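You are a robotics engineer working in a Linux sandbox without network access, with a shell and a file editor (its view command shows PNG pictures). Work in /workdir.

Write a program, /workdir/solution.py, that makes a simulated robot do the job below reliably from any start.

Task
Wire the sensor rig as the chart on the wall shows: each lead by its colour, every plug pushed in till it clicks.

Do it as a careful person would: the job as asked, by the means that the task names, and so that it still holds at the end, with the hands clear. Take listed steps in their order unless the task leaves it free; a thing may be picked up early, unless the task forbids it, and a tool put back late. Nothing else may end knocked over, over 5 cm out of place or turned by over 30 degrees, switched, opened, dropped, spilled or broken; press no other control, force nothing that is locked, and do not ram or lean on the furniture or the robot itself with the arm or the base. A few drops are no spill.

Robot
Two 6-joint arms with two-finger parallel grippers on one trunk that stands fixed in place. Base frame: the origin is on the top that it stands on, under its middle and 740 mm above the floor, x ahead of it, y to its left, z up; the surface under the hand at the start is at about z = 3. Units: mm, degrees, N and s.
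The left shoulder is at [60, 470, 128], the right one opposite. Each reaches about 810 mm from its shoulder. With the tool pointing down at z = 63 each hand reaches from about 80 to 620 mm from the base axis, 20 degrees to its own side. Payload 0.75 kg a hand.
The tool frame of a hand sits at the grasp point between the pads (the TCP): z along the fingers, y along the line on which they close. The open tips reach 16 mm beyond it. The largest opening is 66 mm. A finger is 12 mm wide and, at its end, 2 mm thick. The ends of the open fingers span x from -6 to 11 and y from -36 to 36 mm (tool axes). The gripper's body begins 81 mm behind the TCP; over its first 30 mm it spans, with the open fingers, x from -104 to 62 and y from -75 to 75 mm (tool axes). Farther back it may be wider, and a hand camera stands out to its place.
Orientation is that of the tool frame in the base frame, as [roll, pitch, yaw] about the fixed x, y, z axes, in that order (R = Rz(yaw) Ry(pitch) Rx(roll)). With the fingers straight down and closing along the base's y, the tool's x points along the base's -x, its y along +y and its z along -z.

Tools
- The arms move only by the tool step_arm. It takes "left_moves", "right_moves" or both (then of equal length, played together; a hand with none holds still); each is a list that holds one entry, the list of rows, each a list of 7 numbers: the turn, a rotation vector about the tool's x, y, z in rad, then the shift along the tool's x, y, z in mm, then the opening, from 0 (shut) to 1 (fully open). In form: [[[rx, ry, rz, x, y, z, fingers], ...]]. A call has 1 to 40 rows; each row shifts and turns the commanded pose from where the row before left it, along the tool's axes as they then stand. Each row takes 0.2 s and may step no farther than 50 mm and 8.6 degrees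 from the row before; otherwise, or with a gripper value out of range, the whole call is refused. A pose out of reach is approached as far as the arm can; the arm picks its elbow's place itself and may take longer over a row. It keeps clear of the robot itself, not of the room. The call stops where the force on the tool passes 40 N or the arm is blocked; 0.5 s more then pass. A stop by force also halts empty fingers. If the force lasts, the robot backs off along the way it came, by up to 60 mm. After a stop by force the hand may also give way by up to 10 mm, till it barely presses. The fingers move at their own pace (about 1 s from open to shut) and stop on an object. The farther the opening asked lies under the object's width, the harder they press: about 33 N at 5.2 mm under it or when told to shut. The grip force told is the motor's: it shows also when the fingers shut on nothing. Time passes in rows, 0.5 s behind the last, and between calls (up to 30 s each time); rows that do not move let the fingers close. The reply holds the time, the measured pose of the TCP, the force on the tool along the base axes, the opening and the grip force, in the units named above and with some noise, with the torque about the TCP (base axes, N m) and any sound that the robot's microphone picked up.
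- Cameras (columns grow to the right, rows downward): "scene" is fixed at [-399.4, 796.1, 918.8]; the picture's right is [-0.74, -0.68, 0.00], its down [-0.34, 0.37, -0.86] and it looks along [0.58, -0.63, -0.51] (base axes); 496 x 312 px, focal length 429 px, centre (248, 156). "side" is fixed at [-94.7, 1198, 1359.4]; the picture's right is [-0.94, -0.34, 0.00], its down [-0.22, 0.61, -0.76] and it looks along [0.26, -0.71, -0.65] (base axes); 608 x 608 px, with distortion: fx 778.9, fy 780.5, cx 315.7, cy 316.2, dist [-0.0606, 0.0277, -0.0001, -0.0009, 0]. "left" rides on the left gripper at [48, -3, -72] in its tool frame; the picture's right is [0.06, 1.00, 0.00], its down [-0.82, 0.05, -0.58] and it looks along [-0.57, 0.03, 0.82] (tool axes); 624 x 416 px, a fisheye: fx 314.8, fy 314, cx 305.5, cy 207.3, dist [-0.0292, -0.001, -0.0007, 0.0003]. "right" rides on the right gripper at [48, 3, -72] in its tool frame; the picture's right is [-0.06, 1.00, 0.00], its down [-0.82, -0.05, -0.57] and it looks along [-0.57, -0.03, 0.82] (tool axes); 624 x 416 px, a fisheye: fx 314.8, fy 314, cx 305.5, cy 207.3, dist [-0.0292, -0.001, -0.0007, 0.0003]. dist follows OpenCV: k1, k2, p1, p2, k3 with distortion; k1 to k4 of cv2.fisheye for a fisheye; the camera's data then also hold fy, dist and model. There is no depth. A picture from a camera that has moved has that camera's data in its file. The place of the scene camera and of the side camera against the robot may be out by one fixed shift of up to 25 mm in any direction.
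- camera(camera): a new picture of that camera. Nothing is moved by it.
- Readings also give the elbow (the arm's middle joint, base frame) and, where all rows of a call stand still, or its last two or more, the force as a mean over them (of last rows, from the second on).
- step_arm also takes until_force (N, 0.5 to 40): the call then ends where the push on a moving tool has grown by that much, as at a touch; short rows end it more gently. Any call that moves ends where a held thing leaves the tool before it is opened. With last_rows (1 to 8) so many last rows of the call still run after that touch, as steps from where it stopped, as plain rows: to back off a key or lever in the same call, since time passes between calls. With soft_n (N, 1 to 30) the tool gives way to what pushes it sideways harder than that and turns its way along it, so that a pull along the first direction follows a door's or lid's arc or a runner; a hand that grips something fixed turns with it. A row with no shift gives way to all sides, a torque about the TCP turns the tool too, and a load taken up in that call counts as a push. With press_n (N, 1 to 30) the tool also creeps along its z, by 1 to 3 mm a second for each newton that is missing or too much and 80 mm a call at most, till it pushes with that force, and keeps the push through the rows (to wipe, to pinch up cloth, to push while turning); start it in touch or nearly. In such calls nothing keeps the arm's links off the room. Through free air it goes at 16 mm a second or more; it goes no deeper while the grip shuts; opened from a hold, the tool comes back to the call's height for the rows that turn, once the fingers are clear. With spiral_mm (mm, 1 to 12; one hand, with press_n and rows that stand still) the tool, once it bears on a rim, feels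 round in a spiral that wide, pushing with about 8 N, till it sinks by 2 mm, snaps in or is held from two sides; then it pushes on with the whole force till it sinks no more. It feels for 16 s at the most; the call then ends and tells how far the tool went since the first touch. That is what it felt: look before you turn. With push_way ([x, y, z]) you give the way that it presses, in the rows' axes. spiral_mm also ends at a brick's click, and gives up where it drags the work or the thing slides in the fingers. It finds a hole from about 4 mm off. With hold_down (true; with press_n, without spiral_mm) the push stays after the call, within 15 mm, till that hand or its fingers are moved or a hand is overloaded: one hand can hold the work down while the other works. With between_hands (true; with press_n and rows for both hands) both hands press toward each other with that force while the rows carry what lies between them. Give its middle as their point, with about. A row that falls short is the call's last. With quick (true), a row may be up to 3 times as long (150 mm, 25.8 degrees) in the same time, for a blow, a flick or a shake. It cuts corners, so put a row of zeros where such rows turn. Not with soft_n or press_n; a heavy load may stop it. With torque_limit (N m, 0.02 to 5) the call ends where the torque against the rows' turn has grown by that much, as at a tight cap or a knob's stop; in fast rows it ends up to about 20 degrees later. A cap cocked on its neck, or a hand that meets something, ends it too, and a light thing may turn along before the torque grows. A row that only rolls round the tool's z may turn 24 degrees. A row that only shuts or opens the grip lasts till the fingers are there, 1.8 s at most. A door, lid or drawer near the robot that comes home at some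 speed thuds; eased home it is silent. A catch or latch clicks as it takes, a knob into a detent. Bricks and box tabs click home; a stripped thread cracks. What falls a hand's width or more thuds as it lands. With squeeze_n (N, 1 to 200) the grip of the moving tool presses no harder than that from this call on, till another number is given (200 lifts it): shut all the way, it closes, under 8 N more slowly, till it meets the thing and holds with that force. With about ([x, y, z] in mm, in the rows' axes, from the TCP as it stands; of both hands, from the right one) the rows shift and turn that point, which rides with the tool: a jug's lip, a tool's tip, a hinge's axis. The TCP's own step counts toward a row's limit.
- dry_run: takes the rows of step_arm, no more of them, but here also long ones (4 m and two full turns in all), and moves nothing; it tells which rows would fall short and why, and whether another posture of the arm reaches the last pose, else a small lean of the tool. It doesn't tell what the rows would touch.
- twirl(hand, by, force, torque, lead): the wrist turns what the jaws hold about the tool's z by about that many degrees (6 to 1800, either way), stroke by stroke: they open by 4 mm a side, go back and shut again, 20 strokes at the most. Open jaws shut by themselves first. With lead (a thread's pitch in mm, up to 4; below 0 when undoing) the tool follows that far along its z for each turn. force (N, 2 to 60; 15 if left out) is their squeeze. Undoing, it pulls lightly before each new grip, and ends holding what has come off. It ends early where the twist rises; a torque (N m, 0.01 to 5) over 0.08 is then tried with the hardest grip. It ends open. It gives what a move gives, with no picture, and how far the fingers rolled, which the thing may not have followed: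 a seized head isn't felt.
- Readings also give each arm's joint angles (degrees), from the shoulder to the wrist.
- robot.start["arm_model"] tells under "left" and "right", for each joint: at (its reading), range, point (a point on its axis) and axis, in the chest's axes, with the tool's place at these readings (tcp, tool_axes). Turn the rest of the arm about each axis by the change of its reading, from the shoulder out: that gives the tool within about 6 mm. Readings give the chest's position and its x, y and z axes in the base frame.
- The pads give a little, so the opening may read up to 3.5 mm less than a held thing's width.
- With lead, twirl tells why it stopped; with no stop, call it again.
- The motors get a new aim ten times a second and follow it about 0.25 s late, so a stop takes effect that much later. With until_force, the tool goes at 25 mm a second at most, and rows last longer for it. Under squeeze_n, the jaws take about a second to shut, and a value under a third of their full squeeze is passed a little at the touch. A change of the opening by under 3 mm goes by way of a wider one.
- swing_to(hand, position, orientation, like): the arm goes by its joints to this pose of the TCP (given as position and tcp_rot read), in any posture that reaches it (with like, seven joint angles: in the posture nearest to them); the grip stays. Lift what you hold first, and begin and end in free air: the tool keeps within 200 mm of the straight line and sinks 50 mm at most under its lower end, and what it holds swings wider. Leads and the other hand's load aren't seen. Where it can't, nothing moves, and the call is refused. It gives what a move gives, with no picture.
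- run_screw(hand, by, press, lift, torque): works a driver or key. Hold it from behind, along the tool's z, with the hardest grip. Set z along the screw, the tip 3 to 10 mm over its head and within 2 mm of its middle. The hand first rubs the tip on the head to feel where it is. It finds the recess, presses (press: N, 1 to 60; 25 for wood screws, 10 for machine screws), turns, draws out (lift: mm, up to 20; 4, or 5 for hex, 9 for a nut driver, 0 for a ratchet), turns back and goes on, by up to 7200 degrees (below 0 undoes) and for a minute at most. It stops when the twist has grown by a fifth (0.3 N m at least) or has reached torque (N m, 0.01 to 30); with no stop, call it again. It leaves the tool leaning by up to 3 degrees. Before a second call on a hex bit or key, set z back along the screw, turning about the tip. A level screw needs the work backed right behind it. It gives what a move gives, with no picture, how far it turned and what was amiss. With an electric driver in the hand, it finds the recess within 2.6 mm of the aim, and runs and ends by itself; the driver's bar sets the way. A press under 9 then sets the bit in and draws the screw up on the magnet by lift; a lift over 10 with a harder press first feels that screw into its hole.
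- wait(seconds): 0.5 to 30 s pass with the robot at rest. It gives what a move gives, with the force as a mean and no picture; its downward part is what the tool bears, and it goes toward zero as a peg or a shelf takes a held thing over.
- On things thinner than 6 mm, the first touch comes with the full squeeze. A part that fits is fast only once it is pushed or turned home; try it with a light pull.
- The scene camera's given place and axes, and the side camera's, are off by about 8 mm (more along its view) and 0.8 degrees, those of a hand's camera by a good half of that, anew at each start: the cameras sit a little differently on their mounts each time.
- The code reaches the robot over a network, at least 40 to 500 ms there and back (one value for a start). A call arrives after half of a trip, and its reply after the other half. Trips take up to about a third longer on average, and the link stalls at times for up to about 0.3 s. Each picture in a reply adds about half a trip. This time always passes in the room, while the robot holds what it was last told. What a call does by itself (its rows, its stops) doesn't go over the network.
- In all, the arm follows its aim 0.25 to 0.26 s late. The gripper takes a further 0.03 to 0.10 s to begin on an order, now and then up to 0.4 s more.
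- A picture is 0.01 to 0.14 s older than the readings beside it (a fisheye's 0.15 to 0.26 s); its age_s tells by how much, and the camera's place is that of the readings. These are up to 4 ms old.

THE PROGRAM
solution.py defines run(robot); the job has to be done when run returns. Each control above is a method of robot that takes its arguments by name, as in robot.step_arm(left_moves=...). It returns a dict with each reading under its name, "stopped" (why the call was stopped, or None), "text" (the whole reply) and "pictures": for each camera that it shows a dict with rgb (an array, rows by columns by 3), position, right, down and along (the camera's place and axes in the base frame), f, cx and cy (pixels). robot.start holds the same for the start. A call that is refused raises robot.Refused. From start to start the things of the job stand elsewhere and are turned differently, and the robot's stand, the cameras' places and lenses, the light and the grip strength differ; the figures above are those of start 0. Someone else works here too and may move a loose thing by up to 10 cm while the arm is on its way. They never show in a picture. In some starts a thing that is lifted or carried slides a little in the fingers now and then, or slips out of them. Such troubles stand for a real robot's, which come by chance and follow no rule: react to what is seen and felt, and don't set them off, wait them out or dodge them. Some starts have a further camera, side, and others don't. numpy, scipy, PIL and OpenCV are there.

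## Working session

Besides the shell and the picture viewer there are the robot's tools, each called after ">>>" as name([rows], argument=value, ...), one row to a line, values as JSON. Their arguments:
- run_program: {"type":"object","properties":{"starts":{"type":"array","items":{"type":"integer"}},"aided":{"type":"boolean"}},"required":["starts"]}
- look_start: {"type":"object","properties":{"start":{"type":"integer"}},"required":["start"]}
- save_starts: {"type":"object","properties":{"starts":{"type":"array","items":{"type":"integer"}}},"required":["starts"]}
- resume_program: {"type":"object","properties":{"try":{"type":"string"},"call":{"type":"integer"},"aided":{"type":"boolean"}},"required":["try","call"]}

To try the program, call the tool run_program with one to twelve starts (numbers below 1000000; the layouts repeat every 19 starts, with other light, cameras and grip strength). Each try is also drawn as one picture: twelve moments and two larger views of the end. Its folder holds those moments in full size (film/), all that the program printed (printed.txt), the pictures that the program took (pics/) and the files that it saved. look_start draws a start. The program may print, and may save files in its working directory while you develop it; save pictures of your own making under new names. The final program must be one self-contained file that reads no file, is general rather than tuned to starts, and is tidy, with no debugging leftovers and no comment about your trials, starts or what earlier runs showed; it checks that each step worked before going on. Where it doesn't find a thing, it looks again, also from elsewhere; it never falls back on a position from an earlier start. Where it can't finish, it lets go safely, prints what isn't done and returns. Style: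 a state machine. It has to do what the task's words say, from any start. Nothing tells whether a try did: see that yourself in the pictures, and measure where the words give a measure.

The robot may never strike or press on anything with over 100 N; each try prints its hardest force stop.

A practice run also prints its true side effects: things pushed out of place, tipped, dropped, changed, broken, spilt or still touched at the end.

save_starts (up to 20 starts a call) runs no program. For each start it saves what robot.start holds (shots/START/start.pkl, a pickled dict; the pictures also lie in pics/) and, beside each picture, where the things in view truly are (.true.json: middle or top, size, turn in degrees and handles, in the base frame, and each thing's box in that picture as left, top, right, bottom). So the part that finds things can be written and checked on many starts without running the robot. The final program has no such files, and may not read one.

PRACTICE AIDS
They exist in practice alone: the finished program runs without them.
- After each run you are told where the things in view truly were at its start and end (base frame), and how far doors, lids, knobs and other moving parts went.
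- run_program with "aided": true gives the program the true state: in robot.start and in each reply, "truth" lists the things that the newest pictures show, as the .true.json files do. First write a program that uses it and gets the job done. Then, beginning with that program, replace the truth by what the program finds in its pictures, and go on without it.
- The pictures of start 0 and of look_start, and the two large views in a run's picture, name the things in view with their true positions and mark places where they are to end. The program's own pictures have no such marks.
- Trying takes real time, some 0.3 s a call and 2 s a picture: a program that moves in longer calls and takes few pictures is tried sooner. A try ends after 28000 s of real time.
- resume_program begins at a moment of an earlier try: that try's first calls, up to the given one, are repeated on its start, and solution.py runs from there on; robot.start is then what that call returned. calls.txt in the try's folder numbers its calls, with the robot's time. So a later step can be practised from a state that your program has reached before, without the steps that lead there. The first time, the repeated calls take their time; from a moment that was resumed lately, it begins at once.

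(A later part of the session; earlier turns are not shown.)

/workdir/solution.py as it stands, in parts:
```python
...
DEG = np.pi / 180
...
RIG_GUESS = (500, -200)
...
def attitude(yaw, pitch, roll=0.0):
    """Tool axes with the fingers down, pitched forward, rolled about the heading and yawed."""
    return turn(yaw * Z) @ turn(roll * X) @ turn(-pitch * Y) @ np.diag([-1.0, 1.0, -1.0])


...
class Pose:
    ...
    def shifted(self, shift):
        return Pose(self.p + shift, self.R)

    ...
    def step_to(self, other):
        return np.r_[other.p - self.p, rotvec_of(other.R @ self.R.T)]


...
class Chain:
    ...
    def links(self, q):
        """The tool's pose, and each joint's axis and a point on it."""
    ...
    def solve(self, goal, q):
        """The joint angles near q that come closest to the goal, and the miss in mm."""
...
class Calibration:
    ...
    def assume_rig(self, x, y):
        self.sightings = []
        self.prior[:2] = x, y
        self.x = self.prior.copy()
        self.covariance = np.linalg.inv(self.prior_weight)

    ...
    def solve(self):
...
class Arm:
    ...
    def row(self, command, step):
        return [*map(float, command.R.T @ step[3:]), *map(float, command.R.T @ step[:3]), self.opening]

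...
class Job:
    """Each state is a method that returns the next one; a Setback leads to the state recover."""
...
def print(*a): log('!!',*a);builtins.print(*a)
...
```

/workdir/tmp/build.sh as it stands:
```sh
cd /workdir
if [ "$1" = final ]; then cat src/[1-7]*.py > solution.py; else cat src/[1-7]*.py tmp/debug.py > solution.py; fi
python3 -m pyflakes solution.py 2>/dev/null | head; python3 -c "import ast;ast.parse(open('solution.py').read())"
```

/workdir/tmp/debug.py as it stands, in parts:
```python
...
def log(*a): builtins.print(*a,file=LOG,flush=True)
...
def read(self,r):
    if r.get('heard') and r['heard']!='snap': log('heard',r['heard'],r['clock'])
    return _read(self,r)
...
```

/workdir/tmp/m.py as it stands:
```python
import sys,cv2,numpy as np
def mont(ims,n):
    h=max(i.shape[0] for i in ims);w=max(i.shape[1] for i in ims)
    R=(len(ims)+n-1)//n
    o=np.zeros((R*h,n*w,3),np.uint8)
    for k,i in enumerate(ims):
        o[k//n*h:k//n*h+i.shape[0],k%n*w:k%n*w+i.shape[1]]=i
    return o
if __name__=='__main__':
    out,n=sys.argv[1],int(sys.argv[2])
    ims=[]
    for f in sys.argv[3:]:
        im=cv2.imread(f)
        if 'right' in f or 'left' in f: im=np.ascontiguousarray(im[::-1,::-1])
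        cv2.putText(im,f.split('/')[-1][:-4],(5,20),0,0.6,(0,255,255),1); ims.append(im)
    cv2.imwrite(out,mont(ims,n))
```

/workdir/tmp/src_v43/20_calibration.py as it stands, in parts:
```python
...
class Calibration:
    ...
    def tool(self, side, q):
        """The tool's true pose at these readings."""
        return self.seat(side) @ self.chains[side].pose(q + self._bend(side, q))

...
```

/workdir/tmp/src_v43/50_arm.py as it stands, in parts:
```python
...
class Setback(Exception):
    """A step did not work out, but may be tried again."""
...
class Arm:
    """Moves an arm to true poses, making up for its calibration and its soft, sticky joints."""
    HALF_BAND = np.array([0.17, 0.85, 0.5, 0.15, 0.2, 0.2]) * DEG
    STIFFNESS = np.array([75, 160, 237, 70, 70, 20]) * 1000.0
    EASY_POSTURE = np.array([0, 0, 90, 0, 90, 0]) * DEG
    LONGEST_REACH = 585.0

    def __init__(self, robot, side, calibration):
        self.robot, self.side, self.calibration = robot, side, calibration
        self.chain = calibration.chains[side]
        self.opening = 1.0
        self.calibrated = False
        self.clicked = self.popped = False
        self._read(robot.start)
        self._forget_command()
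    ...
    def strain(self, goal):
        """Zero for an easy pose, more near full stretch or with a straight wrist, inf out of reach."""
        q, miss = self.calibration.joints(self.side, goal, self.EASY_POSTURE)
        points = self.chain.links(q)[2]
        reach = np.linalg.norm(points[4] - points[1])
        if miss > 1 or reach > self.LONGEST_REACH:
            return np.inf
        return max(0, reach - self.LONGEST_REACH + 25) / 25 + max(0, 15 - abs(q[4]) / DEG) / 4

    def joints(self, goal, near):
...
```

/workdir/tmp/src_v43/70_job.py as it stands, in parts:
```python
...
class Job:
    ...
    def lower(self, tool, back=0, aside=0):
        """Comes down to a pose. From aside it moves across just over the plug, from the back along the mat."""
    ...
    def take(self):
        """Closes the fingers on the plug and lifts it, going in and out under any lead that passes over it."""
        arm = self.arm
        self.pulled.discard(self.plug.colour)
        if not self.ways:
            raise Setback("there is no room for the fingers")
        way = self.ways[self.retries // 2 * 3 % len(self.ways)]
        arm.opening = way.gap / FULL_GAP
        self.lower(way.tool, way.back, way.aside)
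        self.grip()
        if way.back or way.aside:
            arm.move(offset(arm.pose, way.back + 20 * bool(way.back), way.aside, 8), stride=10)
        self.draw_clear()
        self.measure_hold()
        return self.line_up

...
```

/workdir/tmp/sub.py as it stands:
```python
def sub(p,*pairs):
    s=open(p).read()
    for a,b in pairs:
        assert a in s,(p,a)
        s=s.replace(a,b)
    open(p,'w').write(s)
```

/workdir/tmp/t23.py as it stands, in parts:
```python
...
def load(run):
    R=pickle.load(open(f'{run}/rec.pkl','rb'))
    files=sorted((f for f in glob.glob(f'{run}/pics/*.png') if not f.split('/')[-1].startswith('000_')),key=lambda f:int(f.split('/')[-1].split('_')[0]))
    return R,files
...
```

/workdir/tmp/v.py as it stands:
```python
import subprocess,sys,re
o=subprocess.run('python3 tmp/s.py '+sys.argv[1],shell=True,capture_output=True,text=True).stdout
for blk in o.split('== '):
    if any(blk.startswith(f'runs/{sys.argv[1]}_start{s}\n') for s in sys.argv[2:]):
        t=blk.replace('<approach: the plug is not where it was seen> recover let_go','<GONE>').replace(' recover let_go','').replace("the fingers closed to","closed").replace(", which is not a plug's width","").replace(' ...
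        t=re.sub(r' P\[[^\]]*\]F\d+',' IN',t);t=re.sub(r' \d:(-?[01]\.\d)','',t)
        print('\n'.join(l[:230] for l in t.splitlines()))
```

View /workdir/tmp/a.png

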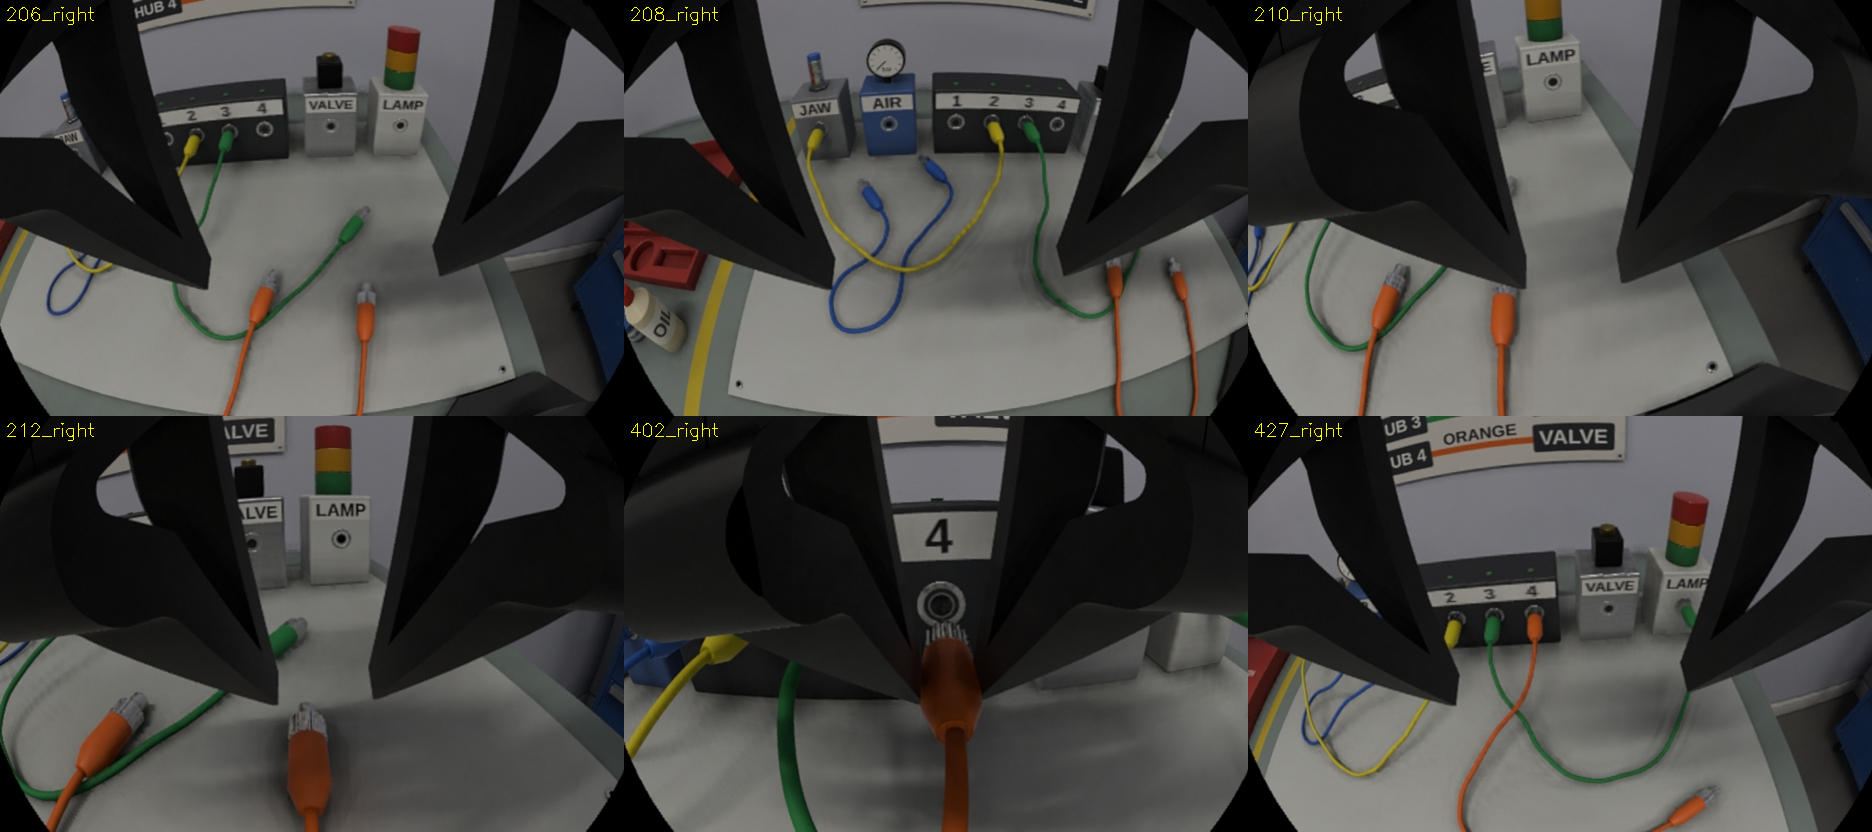

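```bash
cd /workdir && grep -v '^#trace' runs/055_start700003/log.txt | grep -A8 "pic38 survey" | cut -c1-200; sed -n 211,224p runs/055_start700003/calls.txt; sed -n '/^class Grasp/,/^def plan_side_view/p' src/60_planning.py
```

```text
242s pic38 survey orange [-220.1 -162.8   10.6] h-9 -> 6 right p32 r0 b0 c0.0
248s pic40 approach [-221.3 -162.2   12.5] tilt -2 fit 0.94 risk 0.00
# back 0 aside 0 gap 26 err [ -7.3   0.4 -10.6]
257s pic40 take gap 0.0 hold None
!! take: the fingers closed to 0.0 mm, which is not a plug's width
259s pic40 recover 
262s pic40 let_go 
# g<o
273s pic44 survey green [-121.1 -168.5   10. ] h-36 -> 7 right p32 r0 b0 c0.5
211 291.6 s camera
212 294.5 s step_arm
213 296.3 s step_arm
214 297.3 s step_arm
215 298.4 s step_arm
216 298.5 s camera
217 299.8 s step_arm
218 300.8 s step_arm
219 301.8 s step_arm
220 302.8 s step_arm
221 303.9 s step_arm
222 304.9 s step_arm
223 305.9 s step_arm
224 307.0 s step_arm
class Grasp:
    """How an arm takes a plug; backward is with the plug's nose towards the wrist."""
    arm: Arm
    pitch: float
    roll: float
    backward: bool
    cost: float

    def hold(self, **options):
        return make_hold(self.pitch, self.roll, self.backward, **options)


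def plan_grasp(arms, plug, socket, filled, failed):
    """The best way to take a plug: one that serves to push it in, else one to lay it down anew.

    It must serve even if the plug sits a little tipped in the fingers. The like of the failed grasps is avoided.
    """
    options = [Grasp(arm, pitch * DEG, roll * DEG, backward,
                     abs(pitch - PITCH / DEG) / 6 + abs(roll) / 4 + ARM_COST[arm.side] + RELAY_COST * backward)
               for arm in arms for pitch in (32, 27, 22, 37, 42, 10, 0, -15) for roll in (0, -7, 7, -14, 14)
               for backward in (False, True)]
    best = None
    for grasp in sorted(options, key=lambda option: option.cost):
        if best and grasp.cost >= best.cost:
            break
        tool = grasp_pose(plug.pose, grasp.hold())
        if not can_come_down(tool, filled):
            continue
        grasp.cost += grasp.arm.strain(tool)
        grasp.cost += sum(3 + 2 * (other.pitch == grasp.pitch) for other in failed
                          if other.arm is grasp.arm and other.backward == grasp.backward)
        if np.isfinite(grasp.cost) and not grasp.backward:
            holds = [centred(make_hold(grasp.pitch + tip * DEG, grasp.roll)) for tip in (-3, 3)]
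            grasp.cost += min(RELAY_COST, max(plan_insertion(grasp.arm, hold, socket, filled)[0] for hold in holds))
        if grasp.cost < (best.cost if best else np.inf):
            best = grasp
    return best


def clutter(view, plug_pose):
    """The share of the ground right beside a plug on which leads show."""
    points = np.array([[(GRIP_AT + x, y, -4.5) for x in range(-8, 9, 2)] for y in (-19, -16, -13, -10, 10, 13, 16, 19)])
    return float(leads_at([view], plug_pose.apply(points)).mean())


def backward_of(tool):
    """The level direction in which the hand backs away from its fingertips."""
    return np.cross(Z, unit(tool.R[:, 1] * (X + Y)))


def offset(tool, back=0, aside=0, up=0):
    """A pose so far behind the tool's, to its left and above it."""
    backward = backward_of(tool)
    return tool.shifted(back * backward + aside * np.cross(backward, Z) + up * Z)


def plan_side_view(arm, tool, filled, side):
```

```bash
cd /workdir && bash tmp/build.sh final; cat >> solution.py <<'E'


def run(robot):
    import pickle
    job = Job(robot)
    job.calibration.assume_rig(*RIG_GUESS)
    out = []
    for arm, sign in zip(job.arms, (-1, 1)):
        for x in (120, 160, 200, 240, 280):
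            for y in ((-470, -420, -360, -300, -240, -150, 0) if sign < 0 else (150, 250)):
                for pitch in (0, 15, 27, 37):
                    for yaw in (-40, 0, 40):
                        goal = Pose(np.array([x, y, 22.0]), attitude(yaw * DEG, pitch * DEG))
                        q, miss = arm.chain.solve(goal, arm.EASY_POSTURE)
                        if miss > 1:
                            continue
                        rows, command = [], arm.chain.pose(arm.q)
                        for pose in (Pose(np.array([330, y, 150.0]), goal.R), goal.shifted(70 * Z), goal):
                            rows.append(arm.row(command, command.step_to(pose)))
                            command = pose
                        reply = robot.dry_run(**{arm.side + "_moves": [rows]})
                        out.append((arm.side, x, y, pitch, yaw, q, arm.chain.links(q)[2], reply["text"]))
    pickle.dump(out, open("dry.pkl", "wb"))
    print(len(out))
E
```

```text
(no output)
```

>>> run_program(starts=[700003])

```text
start 700003: the program ran to its end; ended at 63 s after 533 calls; force stops 0; side effects: none; picture: runs/056_start700003/film.png
truly, at the start (base frame, mm): yellow lead middle [185.0, -82.0, 6.0]; yellow plug middle [311.0, -83.0, 11.0], turned -109.0 degrees; yellow plug middle [284.0, -161.0, 11.0], turned -109.0 degrees; blue lead middle [314.0, -58.0, 6.0]; blue plug middle [398.0, -29.0, 11.0], turned -60.0 degrees; blue plug middle [440.0, -101.0, 11.0], turned -60.0 degrees; orange lead middle [145.0, -293.0, 6.0]; orange plug middle [271.0, -277.0, 11.0], turned -105.0 degrees; orange plug middle [252.0, -362.0, 11.0], turned -99.0 degrees; green lead middle [233.0, -307.0, 6.0]; green plug middle [355.0, -272.0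, 11.0], turned -93.0 degrees; green plug middle [350.0, -357.0, 11.0], turned -94.0 degrees; black loupe middle [210.0, 410.0, 20.0], turned -90.0 degrees; red caddy middle [400.0, 290.0, 15.0], turned -90.0 degrees; orange oilstone middle [200.0, 338.0, 13.0], turned 0.0 degrees; marking blue tin middle [210.0, 255.0, 16.0], turned -90.0 degrees
truly, at the end (base frame, mm): yellow lead middle [185.0, -82.0, 6.0]; yellow plug middle [311.0, -83.0, 11.0], turned -109.0 degrees; yellow plug middle [284.0, -161.0, 11.0], turned -109.0 degrees; blue lead middle [314.0, -58.0, 6.0]; blue plug middle [398.0, -29.0, 11.0], turned -60.0 degrees; blue plug middle [440.0, -101.0, 11.0], turned -60.0 degrees; orange lead middle [145.0, -293.0, 6.0]; orange plug middle [271.0, -277.0, 11.0], turned -105.0 degrees; orange plug middle [252.0, -362.0, 11.0], turned -99.0 degrees; green lead middle [233.0, -307.0, 6.0]; green plug middle [355.0, -272.0, 11.0], turned -93.0 degrees; green plug middle [350.0, -357.0, 11.0], turned -94.0 degrees; black loupe middle [210.0, 410.0, 20.0], turned -90.0 degrees; red caddy middle [400.0, 290.0, 15.0], turned -90.0 degrees; orange oilstone middle [200.0, 338.0, 13.0], turned 0.0 degrees; marking blue tin middle [210.0, 255.0, 16.0], turned -90.0 degrees
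533
```

```bash
cd /workdir && python3 - <<'E'
import pickle,re,numpy as np
from collections import Counter
o=pickle.load(open('runs/056_start700003/dry.pkl','rb'))
c=Counter(re.sub(r'-?\d+(\.\d+)?','#',r[-1])[:260] for r in o)
for k,v in c.most_common(12): print(v,k)
E
```

```text
415 every row is in reach
60 right hand would fall short: row #, # (row #: the arm would meet the robot's body; short by # mm and # degrees; no clear posture reaches the last pose from here)
43 right hand would fall short: row # (row #: the arm would meet the robot's body; short by # mm and # degrees; no clear posture reaches the last pose from here; it does with the tool turned by [#, #, #] degrees about the base axes)
13 right hand would fall short: row # (row #: the arm would meet the robot's body; short by # mm and # degrees; no clear posture reaches the last pose from here)
2 right hand would fall short: row # (row #: the arm can't take that pose from this posture; short by # mm and # degrees; another posture of the arm reaches the last pose)
```

```bash
cd /workdir && python3 - <<'E'
import pickle,re,numpy as np
o=pickle.load(open('runs/056_start700003/dry.pkl','rb'))
import matplotlib; matplotlib.use('Agg'); import matplotlib.pyplot as plt
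F=[]
for side,x,y,p,yaw,q,pts,t in o:
    bad='short' in t
    m=re.search(r'short by (\d+)',t)
    F.append((np.linalg.norm(pts[4]-pts[1]), np.degrees(q[2]), np.linalg.norm((pts[4]-pts[1])[:2]), np.hypot(x-60,y-(470 if side=='left' else -470)), bad, int(m.group(1)) if m else 0, 'body' in t, pts[4][2], np.degrees(q[1])))
F=np.array(F,float)
for lo in range(40,260,10):
    k=(F[:,0]>=lo)&(F[:,0]<lo+10)
    if k.any(): print(lo, int(k.sum()), 'bad',int(F[k,4].sum()), 'elbow',F[k,1].mean().round(), 'short',F[k,5].mean().round())
print([ (r[:5],round(f[0]),round(f[3]),f[5]) for r,f in zip(o,F) if f[4] and f[0]>175][:40])
E
```

```text
Traceback (most recent call last):
  File "<stdin>", line 3, in <module>
ModuleNotFoundError: No module named 'matplotlib'
```

```bash
cd /workdir && python3 - <<'E'
import pickle,re,numpy as np
o=pickle.load(open('runs/056_start700003/dry.pkl','rb'))
F=[]
for side,x,y,p,yaw,q,pts,t in o:
    bad='short' in t
    m=re.search(r'short by (\d+)',t)
    F.append((np.linalg.norm(pts[4]-pts[1]), np.degrees(q[2]), np.linalg.norm((pts[4]-pts[1])[:2]), np.hypot(x-60,y-(470 if side=='left' else -470)), bad, int(m.group(1)) if m else 0, 'body' in t, pts[4][2], np.degrees(q[1])))
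F=np.array(F,float)
for lo in range(40,260,10):
    k=(F[:,0]>=lo)&(F[:,0]<lo+10)
    if k.any(): print(lo, int(k.sum()), 'bad',int(F[k,4].sum()), 'elbow',F[k,1].mean().round(), 'short',F[k,5].mean().round())
print([ (r[1:5],round(f[0]),round(f[3]),int(f[5])) for r,f in zip(o,F) if f[4] and f[0]>180][:40])
E
```

```text
70 8 bad 8 elbow 177.0 short 36.0
80 5 bad 5 elbow 175.0 short 34.0
90 16 bad 16 elbow 173.0 short 52.0
100 9 bad 8 elbow 171.0 short 26.0
110 14 bad 12 elbow 170.0 short 32.0
120 11 bad 10 elbow 168.0 short 39.0
130 20 bad 18 elbow 165.0 short 32.0
140 15 bad 11 elbow 164.0 short 30.0
150 15 bad 5 elbow 161.0 short 10.0
160 16 bad 6 elbow 159.0 short 16.0
170 18 bad 7 elbow 157.0 short 14.0
180 14 bad 4 elbow 155.0 short 5.0
190 14 bad 3 elbow 154.0 short 4.0
200 22 bad 1 elbow 152.0 short 1.0
210 14 bad 0 elbow 149.0 short 0.0
220 7 bad 0 elbow 147.0 short 0.0
230 24 bad 0 elbow 145.0 short 0.0
240 23 bad 0 elbow 143.0 short 0.0
250 19 bad 0 elbow 141.0 short 0.0
[((120, -360, 27, -40), 183, 125, 39), ((120, -360, 37, -40), 198, 125, 41), ((120, -300, 27, 0), 187, 180, 12), ((120, -300, 37, 0), 188, 180, 20), ((120, 0, 27, 0), 477, 474, 24), ((120, 0, 37, -40), 551, 474, 16), ((120, 0, 37, 0), 477, 474, 64), ((120, 0, 37, 40), 398, 474, 15), ((160, -360, 27, -40), 186, 149, 4), ((160, -360, 37, -40), 195, 149, 7), ((200, -360, 27, -40), 196, 178, 6), ((200, -360, 37, -40), 201, 178, 14)]
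```

```bash
cd /workdir && python3 - <<'E'
import glob,re,numpy as np
rows=[]
for f in sorted(glob.glob('runs/0[2-5]*/log.txt')):
    L=open(f).read().splitlines()
    for i,l in enumerate(L):
        m=re.search(r'^# back (\S+) aside (\S+) gap (\d+) err \[(.*)\]',l)
        if m and i+1<len(L) and ' take ' in L[i+1]:
            e=np.array(m.group(4).split(),float)
            nxt=' '.join(L[i+1:i+3])
            ok='!! take' not in nxt
            rows.append((round(float(np.linalg.norm(e)),1),ok,e.tolist(),f.split('/')[1], re.search(r'gap \S+',L[i+1]).group(0)))
rows.sort(reverse=True)
print(len(rows))
for r in rows[:22]: print(r)
E
grep -n "RELAY_COST =\|ARM_COST =\|^PITCH" src/*.py; grep -n "strain(" src/*.py
```

```text
40
(13.1, False, [-10.7, 2.2, -7.2], '032_start1902', 'gap 0.2')
(12.9, False, [-7.3, 0.4, -10.6], '055_start700003', 'gap 0.0')
(7.9, False, [-6.1, 3.6, -3.4], '030_start5701', 'gap 0.0')
(7.6, True, [-3.4, 2.1, -6.5], '036_start57018', 'gap 13.0')
(6.9, True, [-5.5, 0.5, -4.2], '041_start57031', 'gap 12.7')
(5.5, False, [-5.0, 0.1, -2.3], '055_start710004', 'gap 2.6')
(4.7, False, [-0.8, 4.4, -1.6], '030_start106', 'gap 0.2')
(4.6, False, [-0.3, 4.1, -2.1], '030_start49', 'gap 3.2')
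(4.0, True, [-2.2, -1.6, -2.9], '034_start57013', 'gap 13.7')
(3.8, True, [-3.5, 1.4, -0.7], '055_start710004', 'gap 13.0')
(3.7, True, [-2.3, 0.7, -2.8], '032_start1902', 'gap 13.4')
(3.7, True, [-3.6, 0.1, -1.0], '033_start3810', 'gap 13.0')
(3.7, False, [-1.5, 3.0, -1.5], '030_start49', 'gap 0.0')
(3.4, True, [-2.1, -1.6, -2.2], '034_start57017', 'gap 13.1')
(2.9, True, [-2.7, -0.8, -0.8], '038_start57022', 'gap 13.0')
(2.8, True, [1.7, 1.6, -1.6], '036_start57018', 'gap 13.0')
(2.7, True, [-0.3, 0.6, -2.6], '034_start57014', 'gap 13.3')
(2.7, True, [-1.0, 2.2, -1.2], '034_start57017', 'gap 13.0')
(2.7, True, [-1.7, 2.0, -0.8], '033_start3809', 'gap 14.1')
(2.7, True, [-2.6, -0.3, -0.5], '030_start380011', 'gap 13.3')
(2.6, True, [-1.3, 0.3, -2.2], '035_start57020', 'gap 13.3')
(2.6, True, [-2.5, -0.5, 0.4], '041_start57032', 'gap 13.5')
src/60_planning.py:3:PITCH = 32 * DEG
src/60_planning.py:8:RELAY_COST = 12.0
src/60_planning.py:10:ARM_COST = {"right": 0.0, "left": 8.0}
src/50_arm.py:61:    def strain(self, goal):
src/60_planning.py:79:            best = min(best, (cost + arm.strain(tool), R), key=lambda option: option[0])
src/60_planning.py:112:        grasp.cost += grasp.arm.strain(tool)
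src/60_planning.py:144:        if not collides(pose, filled) and arm.strain(pose) < 1:
src/60_planning.py:208:        if all(can_come_down(pose, filled) and np.isfinite(arm.strain(pose)) for pose in (tool, tool.shifted(shift))):
src/60_planning.py:287:        if can_come_down(tool, filled) and np.isfinite(arm.strain(tool)):
src/70_job.py:100:        arm.move(next((option for option in nearer if arm.strain(option) < 0.7), pose))
src/70_job.py:265:        self.take_turn(min(self.ready_arms, key=lambda arm: arm.strain(over) + ARM_COST[arm.side]))
```

```bash
cd /workdir && python3 - <<'E'
exec(open('tmp/sub.py').read())
sub('src/50_arm.py',
('''    LONGEST_REACH = 585.0
''','''    SHORTEST_REACH, LONGEST_REACH = 150.0, 585.0
'''),
('''"""Zero for an easy pose, more near full stretch or with a straight wrist, inf out of reach."""''',
 '''"""Zero for an easy pose, more with the arm stretched or folded up or its wrist straight, inf out of reach."""'''),
('''        if miss > 1 or reach > self.LONGEST_REACH:
            return np.inf
        return max(0, reach - self.LONGEST_REACH + 25) / 25 + max(0, 15 - abs(q[4]) / DEG) / 4
''','''        if miss > 1 or not self.SHORTEST_REACH < reach < self.LONGEST_REACH:
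            return np.inf
        stretched, folded = (reach - self.LONGEST_REACH + 25) / 25, (self.SHORTEST_REACH + 50 - reach) / 5
        return max(0, stretched, folded) + max(0, 15 - abs(q[4]) / DEG) / 4
'''))
sub('src/70_job.py',
('''        self.lower(way.tool, way.back, way.aside)
''','''        self.lower(way.tool, way.back, way.aside)
        if np.linalg.norm(arm.pose.p - way.tool.p) > 9:
            self.failed.append((self.socket, self.grasp))
            raise Setback("the hand did not get down to the plug")
'''))
import pickle,re,numpy as np
o=pickle.load(open('runs/056_start700003/dry.pkl','rb'))
for side,x,y,p,yaw,q,pts,t in o:
    if side=='right' and x in(240,280) and y in (-420,-360) and p>=15:
        m=re.search(r'short by (\d+)',t); print((x,y,p,yaw),round(np.linalg.norm(pts[4]-pts[1])), 'SHORT '+m.group(1) if m else '', end=' | ')
E
bash tmp/build.sh; awk 'length>120' src/*.py; sed -n 196,212p src/60_planning.py; sed -n 272,295p src/60_planning.py
```

```text
(240, -420, 15, -40) 185  | (240, -420, 15, 0) 163  | (240, -420, 15, 40) 166  | (240, -420, 27, -40) 171 SHORT 9 | (240, -420, 27, 0) 125 SHORT 24 | (240, -420, 27, 40) 132 SHORT 18 | (240, -420, 37, -40) 164 SHORT 39 | (240, -420, 37, 0) 95 SHORT 37 | (240, -420, 37, 40) 106 SHORT 36 | (240, -360, 15, -40) 219  | (240, -360, 15, 0) 190  | (240, -360, 15, 40) 182  | (240, -360, 27, -40) 214  | (240, -360, 27, 0) 159  | (240, -360, 27, 40) 142  | (240, -360, 37, -40) 214  | (240, -360, 37, 0) 136  | (240, -360, 37, 40) 108 SHORT 32 | (280, -420, 15, -40) 217  | (280, -420, 15, 0) 196  | (280, -420, 15, 40) 201  | (280, -420, 27, -40) 199  | (280, -420, 27, 0) 156  | (280, -420, 27, 40) 167  | (280, -420, 37, -40) 188  | (280, -420, 37, 0) 124  | (280, -420, 37, 40) 141  | (280, -360, 15, -40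) 246  | (280, -360, 15, 0) 219  | (280, -360, 15, 40) 215  | (280, -360, 27, -40) 237  | (280, -360, 27, 0) 185  | (280, -360, 27, 40) 175  | (280, -360, 37, -40) 233  | (280, -360, 37, 0) 158  | (280, -360, 37, 40) 142  |         shift = reach * min(1, 80 / np.linalg.norm(reach))
        crossed = [leads_at(views, ground.apply(column) + share * shift, other_colours(plug.colour)).mean()
                   for share in (0, 0.33, 0.67, 1)]
        shared, slack = crossed[0] > 0.005, LEAD_LENGTH - np.linalg.norm(place.p - plug.point(-PLUG_TAIL))
        if shared and not at_need or any(np.linalg.norm(place.p + shift - SOCKETS[s]) > slack for s in anchors):
            continue
        after = Plug(plug.colour, plug.pose.shifted(shift))
        cost = 5 * shared + 20 * sum(crossed) + 2 * is_overhung(views, after) + abs(np.linalg.norm(reach) - 60) / 40
        options += [(cost + abs(pitch - 10) / 40 + ARM_COST[arm.side], arm, place, pitch, backward, shift)
                    for arm in arms for pitch in (10, 30, -10) for backward in (False, True)]
    for _, arm, place, pitch, backward, shift in sorted(options, key=lambda option: option[0]):
        tool = grasp_pose(place, make_hold(pitch * DEG, backward=backward, along=0, depth=10))
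        if all(can_come_down(pose, filled) and np.isfinite(arm.strain(pose)) for pose in (tool, tool.shifted(shift))):
            return arm, tool, shift
    return None




def plan_lay_down(arm, hold, socket, filled, views):
    """A free place on the mat where the held plug can be laid so that it is easy to take again."""
    now = arm.pose @ hold
    options = []
    for x, y, yaw in itertools.product((-90, -120, -150), range(-220, 221, 20), range(-90, 91, 30)):
        pose = Pose(np.array([x, y, LYING_Z]), turn(yaw * DEG * Z))
        around = np.array([[(u, v, -4.5) for u in range(-35, 21, 5)] for v in range(-21, 22, 3)])
        crowding = max(leads_at([view], pose.apply(around)).mean() for view in views)
        under_lead = any(abs(y - SOCKETS[s, 1]) < 25 for s in filled)
        distance = np.linalg.norm(pose.p - now.p) + 0.5 * abs(y - SOCKETS[socket, 1])
        options.append((30 * crowding + 2 * under_lead + abs(yaw) / 20 + distance / 80 + 3 * (y > 190), pose))
    for _, pose in sorted(options, key=lambda option: option[0]):
        tool = grasp_pose(pose, hold)
        if can_come_down(tool, filled) and np.isfinite(arm.strain(tool)):
            return tool
    return None
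```

>>> run_program(starts=[700003,600006,720011,730012])

```text
start 700003: the program ran to its end; ended at 634 s after 467 calls; force stops 0; side effects: none; picture: runs/057_start700003/film.png
truly, at the start (base frame, mm): yellow lead middle [185.0, -82.0, 6.0]; yellow plug middle [311.0, -83.0, 11.0], turned -109.0 degrees; yellow plug middle [284.0, -161.0, 11.0], turned -109.0 degrees; blue lead middle [314.0, -58.0, 6.0]; blue plug middle [398.0, -29.0, 11.0], turned -60.0 degrees; blue plug middle [440.0, -101.0, 11.0], turned -60.0 degrees; orange lead middle [145.0, -293.0, 6.0]; orange plug middle [271.0, -277.0, 11.0], turned -105.0 degrees; orange plug middle [252.0, -362.0, 11.0], turned -99.0 degrees; green lead middle [233.0, -307.0, 6.0]; green plug middle [355.0, -272.0, 11.0], turned -93.0 degrees; green plug middle [350.0, -357.0, 11.0], turned -94.0 degrees; black loupe middle [210.0, 410.0, 20.0], turned -90.0 degrees; red caddy middle [400.0, 290.0, 15.0], turned -90.0 degrees; orange oilstone middle [200.0, 338.0, 13.0], turned 0.0 degrees; marking blue tin middle [210.0, 255.0, 16.0], turned -90.0 degrees
truly, at the end (base frame, mm): yellow lead middle [356.0, -70.0, 30.0]; yellow plug middle [461.0, 40.0, 53.0], turned -89.0 degrees; yellow plug middle [461.0, -178.0, 53.0], turned -90.0 degrees; blue lead middle [377.0, -34.0, 33.0]; blue plug middle [461.0, -50.0, 54.0], turned -90.0 degrees; blue plug middle [460.0, -133.0, 53.0], turned -90.0 degrees; orange lead middle [344.0, -306.0, 39.0]; orange plug middle [461.0, -268.0, 54.0], turned -91.0 degrees; orange plug middle [461.0, -350.0, 53.0], turned -90.0 degrees; green lead middle [356.0, -331.0, 29.0]; green plug middle [460.0, -223.0, 54.0], turned -89.0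 degrees; green plug middle [461.0, -440.0, 54.0], turned -91.0 degrees; black loupe middle [210.0, 410.0, 20.0], turned -90.0 degrees; orange oilstone middle [200.0, 338.0, 13.0], turned 0.0 degrees; red caddy middle [400.0, 290.0, 15.0], turned -90.0 degrees; marking blue tin middle [210.0, 255.0, 16.0], turned -90.0 degrees
take: the fingers closed to 0.2 mm, which is not a plug's width
push: no click with the nose -0 mm in
The rig is wired as the chart shows.

start 600006: the program ran to its end; ended at 683 s after 435 calls; force stops 0; side effects: none; picture: runs/057_start600006/film.png
truly, at the start (base frame, mm): yellow lead middle [185.0, -82.0, 6.0]; yellow plug middle [311.0, -82.0, 11.0], turned -109.0 degrees; yellow plug middle [284.0, -161.0, 11.0], turned -109.0 degrees; blue lead middle [315.0, -58.0, 6.0]; blue plug middle [398.0, -29.0, 11.0], turned -60.0 degrees; blue plug middle [440.0, -101.0, 11.0], turned -60.0 degrees; orange lead middle [145.0, -293.0, 6.0]; orange plug middle [271.0, -277.0, 11.0], turned -105.0 degrees; orange plug middle [252.0, -362.0, 11.0], turned -99.0 degrees; green lead middle [233.0, -307.0, 6.0]; green plug middle [355.0, -272.0, 11.0], turned -93.0 degrees; green plug middle [350.0, -356.0, 11.0], turned -94.0 degrees; black loupe middle [210.0, 410.0, 20.0], turned -90.0 degrees; red caddy middle [400.0, 290.0, 15.0], turned -90.0 degrees; orange oilstone middle [200.0, 338.0, 13.0], turned 0.0 degrees; marking blue tin middle [210.0, 255.0, 16.0], turned -90.0 degrees
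truly, at the end (base frame, mm): yellow lead middle [356.0, -69.0, 29.0]; yellow plug middle [461.0, 40.0, 53.0], turned -90.0 degrees; yellow plug middle [461.0, -177.0, 53.0], turned -90.0 degrees; blue lead middle [376.0, -34.0, 33.0]; blue plug middle [461.0, -50.0, 53.0], turned -90.0 degrees; blue plug middle [461.0, -132.0, 52.0], turned -89.0 degrees; orange lead middle [346.0, -320.0, 32.0]; orange plug middle [461.0, -267.0, 53.0], turned -90.0 degrees; orange plug middle [461.0, -350.0, 53.0], turned -90.0 degrees; green lead middle [355.0, -331.0, 33.0]; green plug middle [461.0, -222.0, 53.0], turned -90.0 degrees; green plug middle [461.0, -440.0, 54.0], turned -91.0 degrees; black loupe middle [210.0, 410.0, 20.0], turned -90.0 degrees; red caddy middle [400.0, 290.0, 15.0], turned -90.0 degrees; marking blue tin middle [210.0, 255.0, 16.0], turned -90.0 degrees; small oiler middle [210.0, 180.0, 59.0], turned -90.0 degrees
take: the fingers closed to 0.1 mm, which is not a plug's width
The rig is wired as the chart shows.

start 720011: the program ran to its end; ended at 554 s after 397 calls; force stops 0; side effects: none; picture: runs/057_start720011/film.png
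truly, at the start (base frame, mm): yellow lead middle [168.0, -228.0, 6.0]; yellow plug middle [287.0, -186.0, 11.0], turned -90.0 degrees; yellow plug middle [287.0, -269.0, 11.0], turned -90.0 degrees; blue lead middle [288.0, -15.0, 6.0]; blue plug middle [412.0, -38.0, 11.0], turned -120.0 degrees; blue plug middle [371.0, -110.0, 11.0], turned -120.0 degrees; orange lead middle [285.0, -323.0, 7.0]; orange plug middle [401.0, -272.0, 11.0], turned -85.0 degrees; orange plug middle [408.0, -356.0, 11.0], turned -85.0 degrees; green lead middle [240.0, -265.0, 7.0]; green plug middle [361.0, -226.0, 11.0], turned -92.0 degrees; green plug middle [358.0, -311.0, 11.0], turned -92.0 degrees; black loupe middle [210.0, 410.0, 20.0], turned -90.0 degrees; red caddy middle [400.0, 290.0, 15.0], turned -90.0 degrees; orange oilstone middle [200.0, 338.0, 13.0], turned 0.0 degrees; marking blue tin middle [210.0, 255.0, 16.0], turned -90.0 degrees
truly, at the end (base frame, mm): yellow lead middle [355.0, -69.0, 35.0]; yellow plug middle [461.0, 40.0, 53.0], turned -90.0 degrees; yellow plug middle [461.0, -178.0, 53.0], turned -89.0 degrees; blue lead middle [345.0, -94.0, 29.0]; blue plug middle [461.0, -50.0, 54.0], turned -89.0 degrees; blue plug middle [461.0, -133.0, 53.0], turned -90.0 degrees; orange lead middle [345.0, -313.0, 31.0]; orange plug middle [461.0, -268.0, 54.0], turned -89.0 degrees; orange plug middle [460.0, -350.0, 54.0], turned -89.0 degrees; green lead middle [354.0, -332.0, 35.0]; green plug middle [461.0, -223.0, 54.0], turned -88.0 degrees; green plug middle [460.0, -440.0, 54.0], turned -91.0 degrees; black loupe middle [210.0, 410.0, 20.0], turned -90.0 degrees; orange oilstone middle [200.0, 338.0, 13.0], turned 0.0 degrees; red caddy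 middle [400.0, 290.0, 15.0], turned -90.0 degrees; marking blue tin middle [210.0, 255.0, 16.0], turned -90.0 degrees
The rig is wired as the chart shows.

start 730012: the program ran to its end; ended at 722 s after 454 calls; force stops 0; side effects: none; picture: runs/057_start730012/film.png
truly, at the start (base frame, mm): yellow lead middle [186.0, -108.0, 7.0]; yellow plug middle [305.0, -67.0, 11.0], turned -90.0 degrees; yellow plug middle [305.0, -150.0, 11.0], turned -90.0 degrees; blue lead middle [274.0, -57.0, 6.0]; blue plug middle [363.0, 33.0, 11.0], turned -64.0 degrees; blue plug middle [399.0, -43.0, 11.0], turned -64.0 degrees; orange lead middle [268.0, -394.0, 6.0]; orange plug middle [389.0, -355.0, 11.0], turned -91.0 degrees; orange plug middle [387.0, -439.0, 11.0], turned -91.0 degrees; green lead middle [204.0, -212.0, 6.0]; green plug middle [330.0, -215.0, 11.0], turned -111.0 degrees; green plug middle [300.0, -293.0, 11.0], turned -111.0 degrees; small oiler middle [210.0, 180.0, 59.0], turned -90.0 degrees; marking blue tin middle [210.0, 255.0, 16.0], turned -90.0 degrees; red caddy middle [400.0, 290.0, 15.0], turned -90.0 degrees; orange oilstone middle [200.0, 338.0, 13.0], turned 0.0 degrees
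truly, at the end (base frame, mm): yellow lead middle [356.0, -70.0, 29.0]; yellow plug middle [461.0, 40.0, 52.0], turned -90.0 degrees; yellow plug middle [462.0, -177.0, 53.0], turned -90.0 degrees; blue lead middle [345.0, -97.0, 27.0]; blue plug middle [461.0, -50.0, 52.0], turned -91.0 degrees; blue plug middle [461.0, -133.0, 52.0], turned -89.0 degrees; orange lead middle [345.0, -313.0, 31.0]; orange plug middle [461.0, -267.0, 53.0], turned -90.0 degrees; orange plug middle [461.0, -350.0, 54.0], turned -90.0 degrees; green lead middle [355.0, -328.0, 34.0]; green plug middle [461.0, -223.0, 53.0], turned -89.0 degrees; green plug middle [462.0, -440.0, 53.0], turned -92.0 degrees; black loupe middle [210.0, 410.0, 20.0], turned -90.0 degrees; orange oilstone middle [200.0, 338.0, 13.0], turned 0.0 degrees; marking blue tin middle [210.0, 255.0, 16.0], turned -90.0 degrees; red caddy middle [400.0, 290.0, 15.0], turned -90.0 degrees
take: the fingers closed to 2.7 mm, which is not a plug's width
The rig is wired as the chart shows.
```

```bash
cd /workdir && for s in 700003 600006 730012; do echo == $s; grep -v '^#trace' runs/057_start$s/log.txt | grep -B4 -A5 "!! take" | cut -c1-200; done; python3 tmp/v.py 057 700003 600006 730012
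```

```text
== 700003
177s pic30 survey orange [-199.5  -78.1   10.4] h-18 -> 5 right p32 r0 b0 c0.0
183s pic32 approach [-201.1  -76.8   12.4] tilt -2 fit 0.88 risk 0.23
# back 24 aside 0 gap 26 err [-4.8  0.8 -3.1]
197s pic32 take gap 0.2 hold None
!! take: the fingers closed to 0.2 mm, which is not a plug's width
199s pic32 recover 
207s pic32 let_go 
# g<o
218s pic36 survey orange [-180.1  -37.2   10.4] h61 -> 5 right p32 r0 b0 c0.5
224s pic38 approach [-180.4  -36.8   11.9] tilt -1 fit 0.94 risk 0.00
== 600006
212s pic32 survey orange [-199.3  -78.3   10.7] h-19 -> 5 right p32 r0 b0 c0.0
219s pic34 approach [-200.4  -77.2   12.4] tilt -1 fit 0.87 risk 0.31
# back 0 aside 0 gap 26 err [-1.1  3.  -4.8]
230s pic34 take gap 0.1 hold None
!! take: the fingers closed to 0.1 mm, which is not a plug's width
232s pic34 recover 
236s pic34 let_go 
# b<y g<o
249s pic38 survey yellow [-188.9   36.6   10.7] h-19 -> 3 right p32 r0 b0 c0.0
255s pic40 approach [-189.6   37.    12. ] tilt -1 fit 0.96 risk 0.00
== 730012
497s pic63 survey green [-171.7  -95.2   10.4] h-21 -> 7 right p32 r0 b0 c0.2
504s pic65 approach [-173.2  -95.2   12.2] tilt -1 fit 0.84 risk 0.22
# back 36 aside 0 gap 26 err [ 0.4  0.3 -0.5]
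524s pic65 take gap 2.7 hold None
!! take: the fingers closed to 2.7 mm, which is not a plug's width
525s pic65 recover 
530s pic65 let_go 
# b<g
542s pic69 survey green [-149.6 -133.7    9.8] h-52 -> 7 right p32 r0 b0 c0.2
549s pic71 approach [-152.3 -133.1   11.3] tilt -1 fit 0.94 risk 0.00
runs/057_start600006
 find_rig pic5 read_chart pic8 prepare_left_arm <# b<y>
pic16 g(-117,-73) h-4>4 r f0.94 g13.8 IN <# b<y g<o>
pic24 o(-220,-163) h-9>6 r p27 r-14 b0 c4.3 f0.94 g13.8 IN <# b<y g<o>
pic32 o(-199,-78) h-19>5 r f0.87 risk0.31 <# back 0 aside 0 gap 26 err [-1.1  3.  -4.8]> g0.1 <take: closed 0.1 mm> <# b<y g<o>
pic38 y(-189,37) h-19>3 r f0.96 g13.9 IN <# g<o g<y>
pic46 y(-157,107) h14>0 r c1.0 f0.94 g14.1 IN <# g<o>
pic54 b(-75,174) h31>1 r f0.94 g13.6 IN <# g<o>
pic62 b(-32,100) h30>2 r f0.94 g13.0 IN <# g<o>
pic70 o(-193,-55) h63>5 r c0.1 f0.94 g13.6 IN
pic75 g(-124,-172) h-37>7 r c0.5 f0.74 risk0.26 <# back 48 aside 0 gap 26 err [-0.4  1.3 -0.3]> g13.0 IN
pic79 survey 3:None 0:None inspect <The rig is wired as the chart shows.>
runs/057_start700003
 find_rig pic5 read_chart pic6 prepare_left_arm <# b<y>
pic14 g(-116,-72) h-3>4 r f0.94 g13.8 IN <# b<y g<o>
pic22 o(-221,-166) h-9>6 r p27 r-14 b0 c4.3 f0.96 g13.0 IN <# b<y g<o>
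pic30 o(-200,-78) h-18>5 r f0.88 risk0.23 <# back 24 aside 0 gap 26 err [-4.8  0.8 -3.1]> g0.2 <take: closed 0.2 mm> <# g<o>
pic36 o(-180,-37) h61>5 r c0.5 f0.94 g13.1 IN
pic44 y(-189,36) h-20>3 r f0.94 g14.1 IN <# g<y>
pic52 y(-157,108) h12>0 r c1.0 f0.81 risk0.26 <# back 0 aside -27 gap 26 err [-3.2  3.4 -0.9]> g12.8 <push: no click with the nose -0 mm in> IN IN
pic62 b(-75,174) h30>1 r f0.93 g14.0 IN
pic70 b(-31,100) h30>2 r f0.94 g13.6 IN
pic76 g(-120,-169) h-35>7 r c0.5 f0.76 risk0.19 <# back 0 aside -27 gap 26 err [-0.2  1.3 -0.6]> g13.0 IN
pic80 survey 1:2.1 0:None inspect <The rig is wired as the chart shows.>
runs/057_start730012
 find_rig pic5 read_chart pic7 prepare_left_arm <# b<y>
pic15 o(-83,-155) h-2>5 r f0.94 g14.0 IN <# b<y g<o>
pic23 o(-86,-242) h-21>6 r f0.96 g13.2 IN <# b<y g<y>
pic31 y(-167,49) h-0>3 r f0.94 g13.9 IN <# b<y g<y>
pic39 y(-165,137) h37>0 r c1.0 f0.94 g13.1 IN
pic47 g(-142,-18) h-21>4 r f0.94 g14.0 IN
pic55 b(-73,160) h26>2 r f0.96 g13.9 IN <# b<g>
pic63 g(-172,-95) h-21>7 r c0.2 f0.84 risk0.22 <# back 36 aside 0 gap 26 err [ 0.4  0.3 -0.5]> g2.7 <take: closed 2.7 mm> <# b<g>
pic69 g(-150,-134) h-52>7 r c0.2 f0.94 g13.1 IN
pic74 b(-110,238) h29>1 r f0.93 g13.2 IN
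pic78 survey inspect press_home
pic83 survey inspect <The rig is wired as the chart shows.>
```

```bash
cd /workdir && r(){ ls -v runs/$1*/pics/*.png | grep -v '/000_' | sed -n ${2}p; }; python3 tmp/m.py tmp/a.png 3 $(r 057_start600006 33) $(r 057_start600006 34) $(r 057_start600006 36) $(r 057_start730012 64) $(r 057_start730012 65) $(r 057_start730012 67)
```

```text
(no output)
```

View /workdir/tmp/a.png

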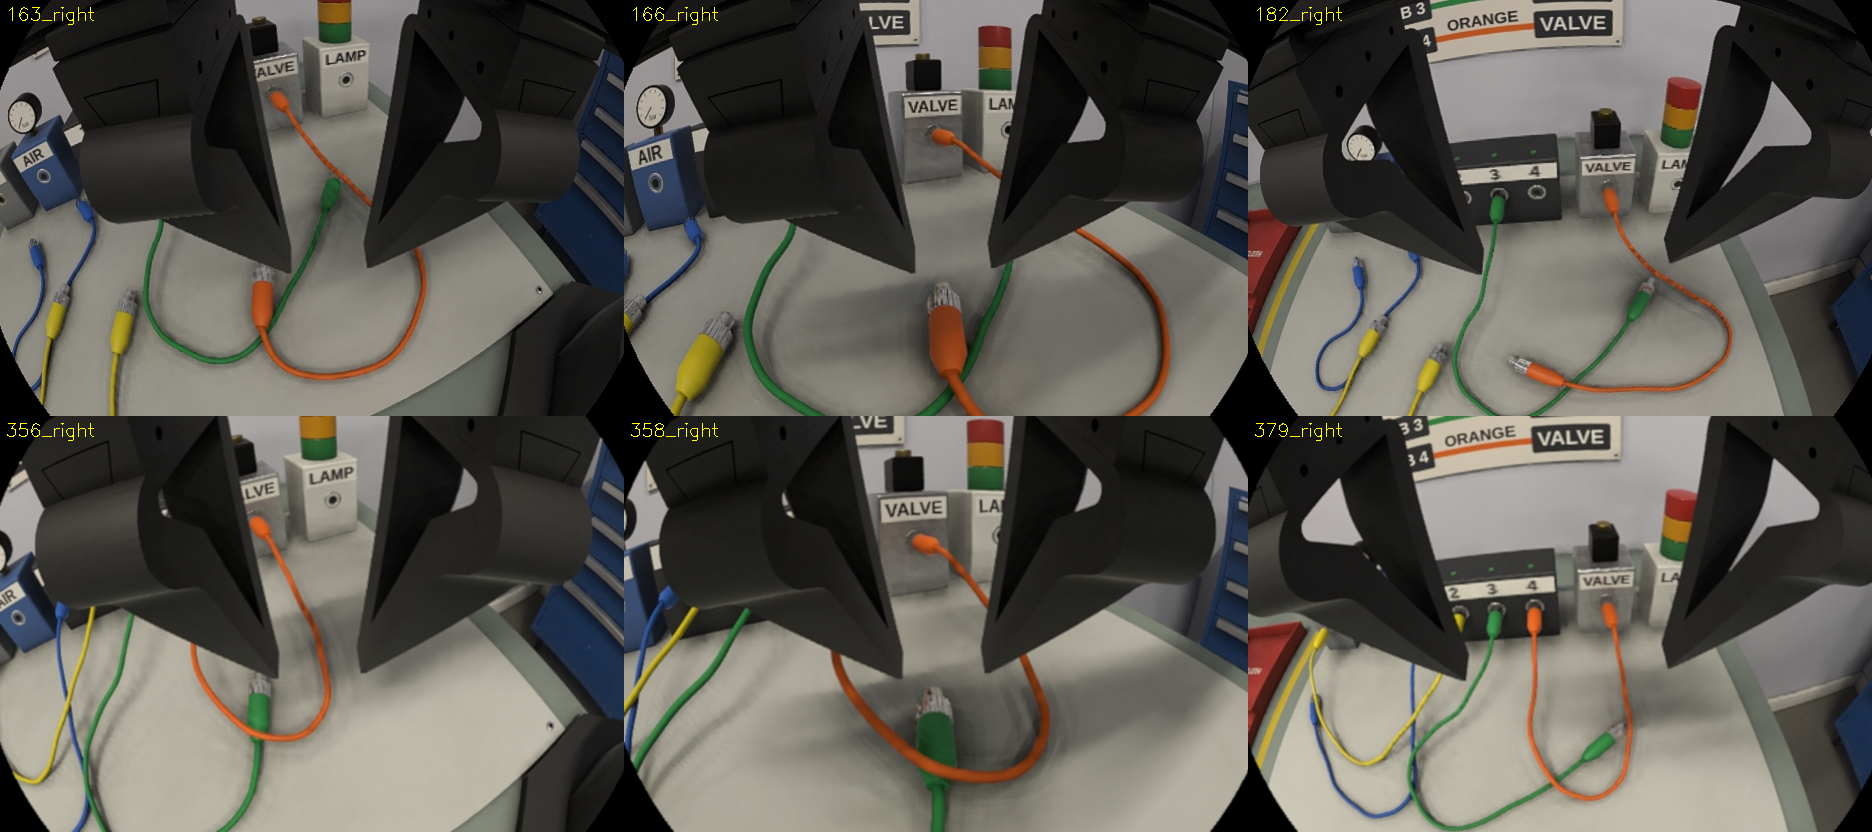

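```bash
cd /workdir && bash tmp/build.sh final && cp solution.py tmp/sol_v44.py && cp -r src tmp/src_v44 && wc -l solution.py && awk 'length>120' solution.py; tail -4 solution.py
```

```text
2053 solution.py


def run(robot):
    Job(robot).run()
```

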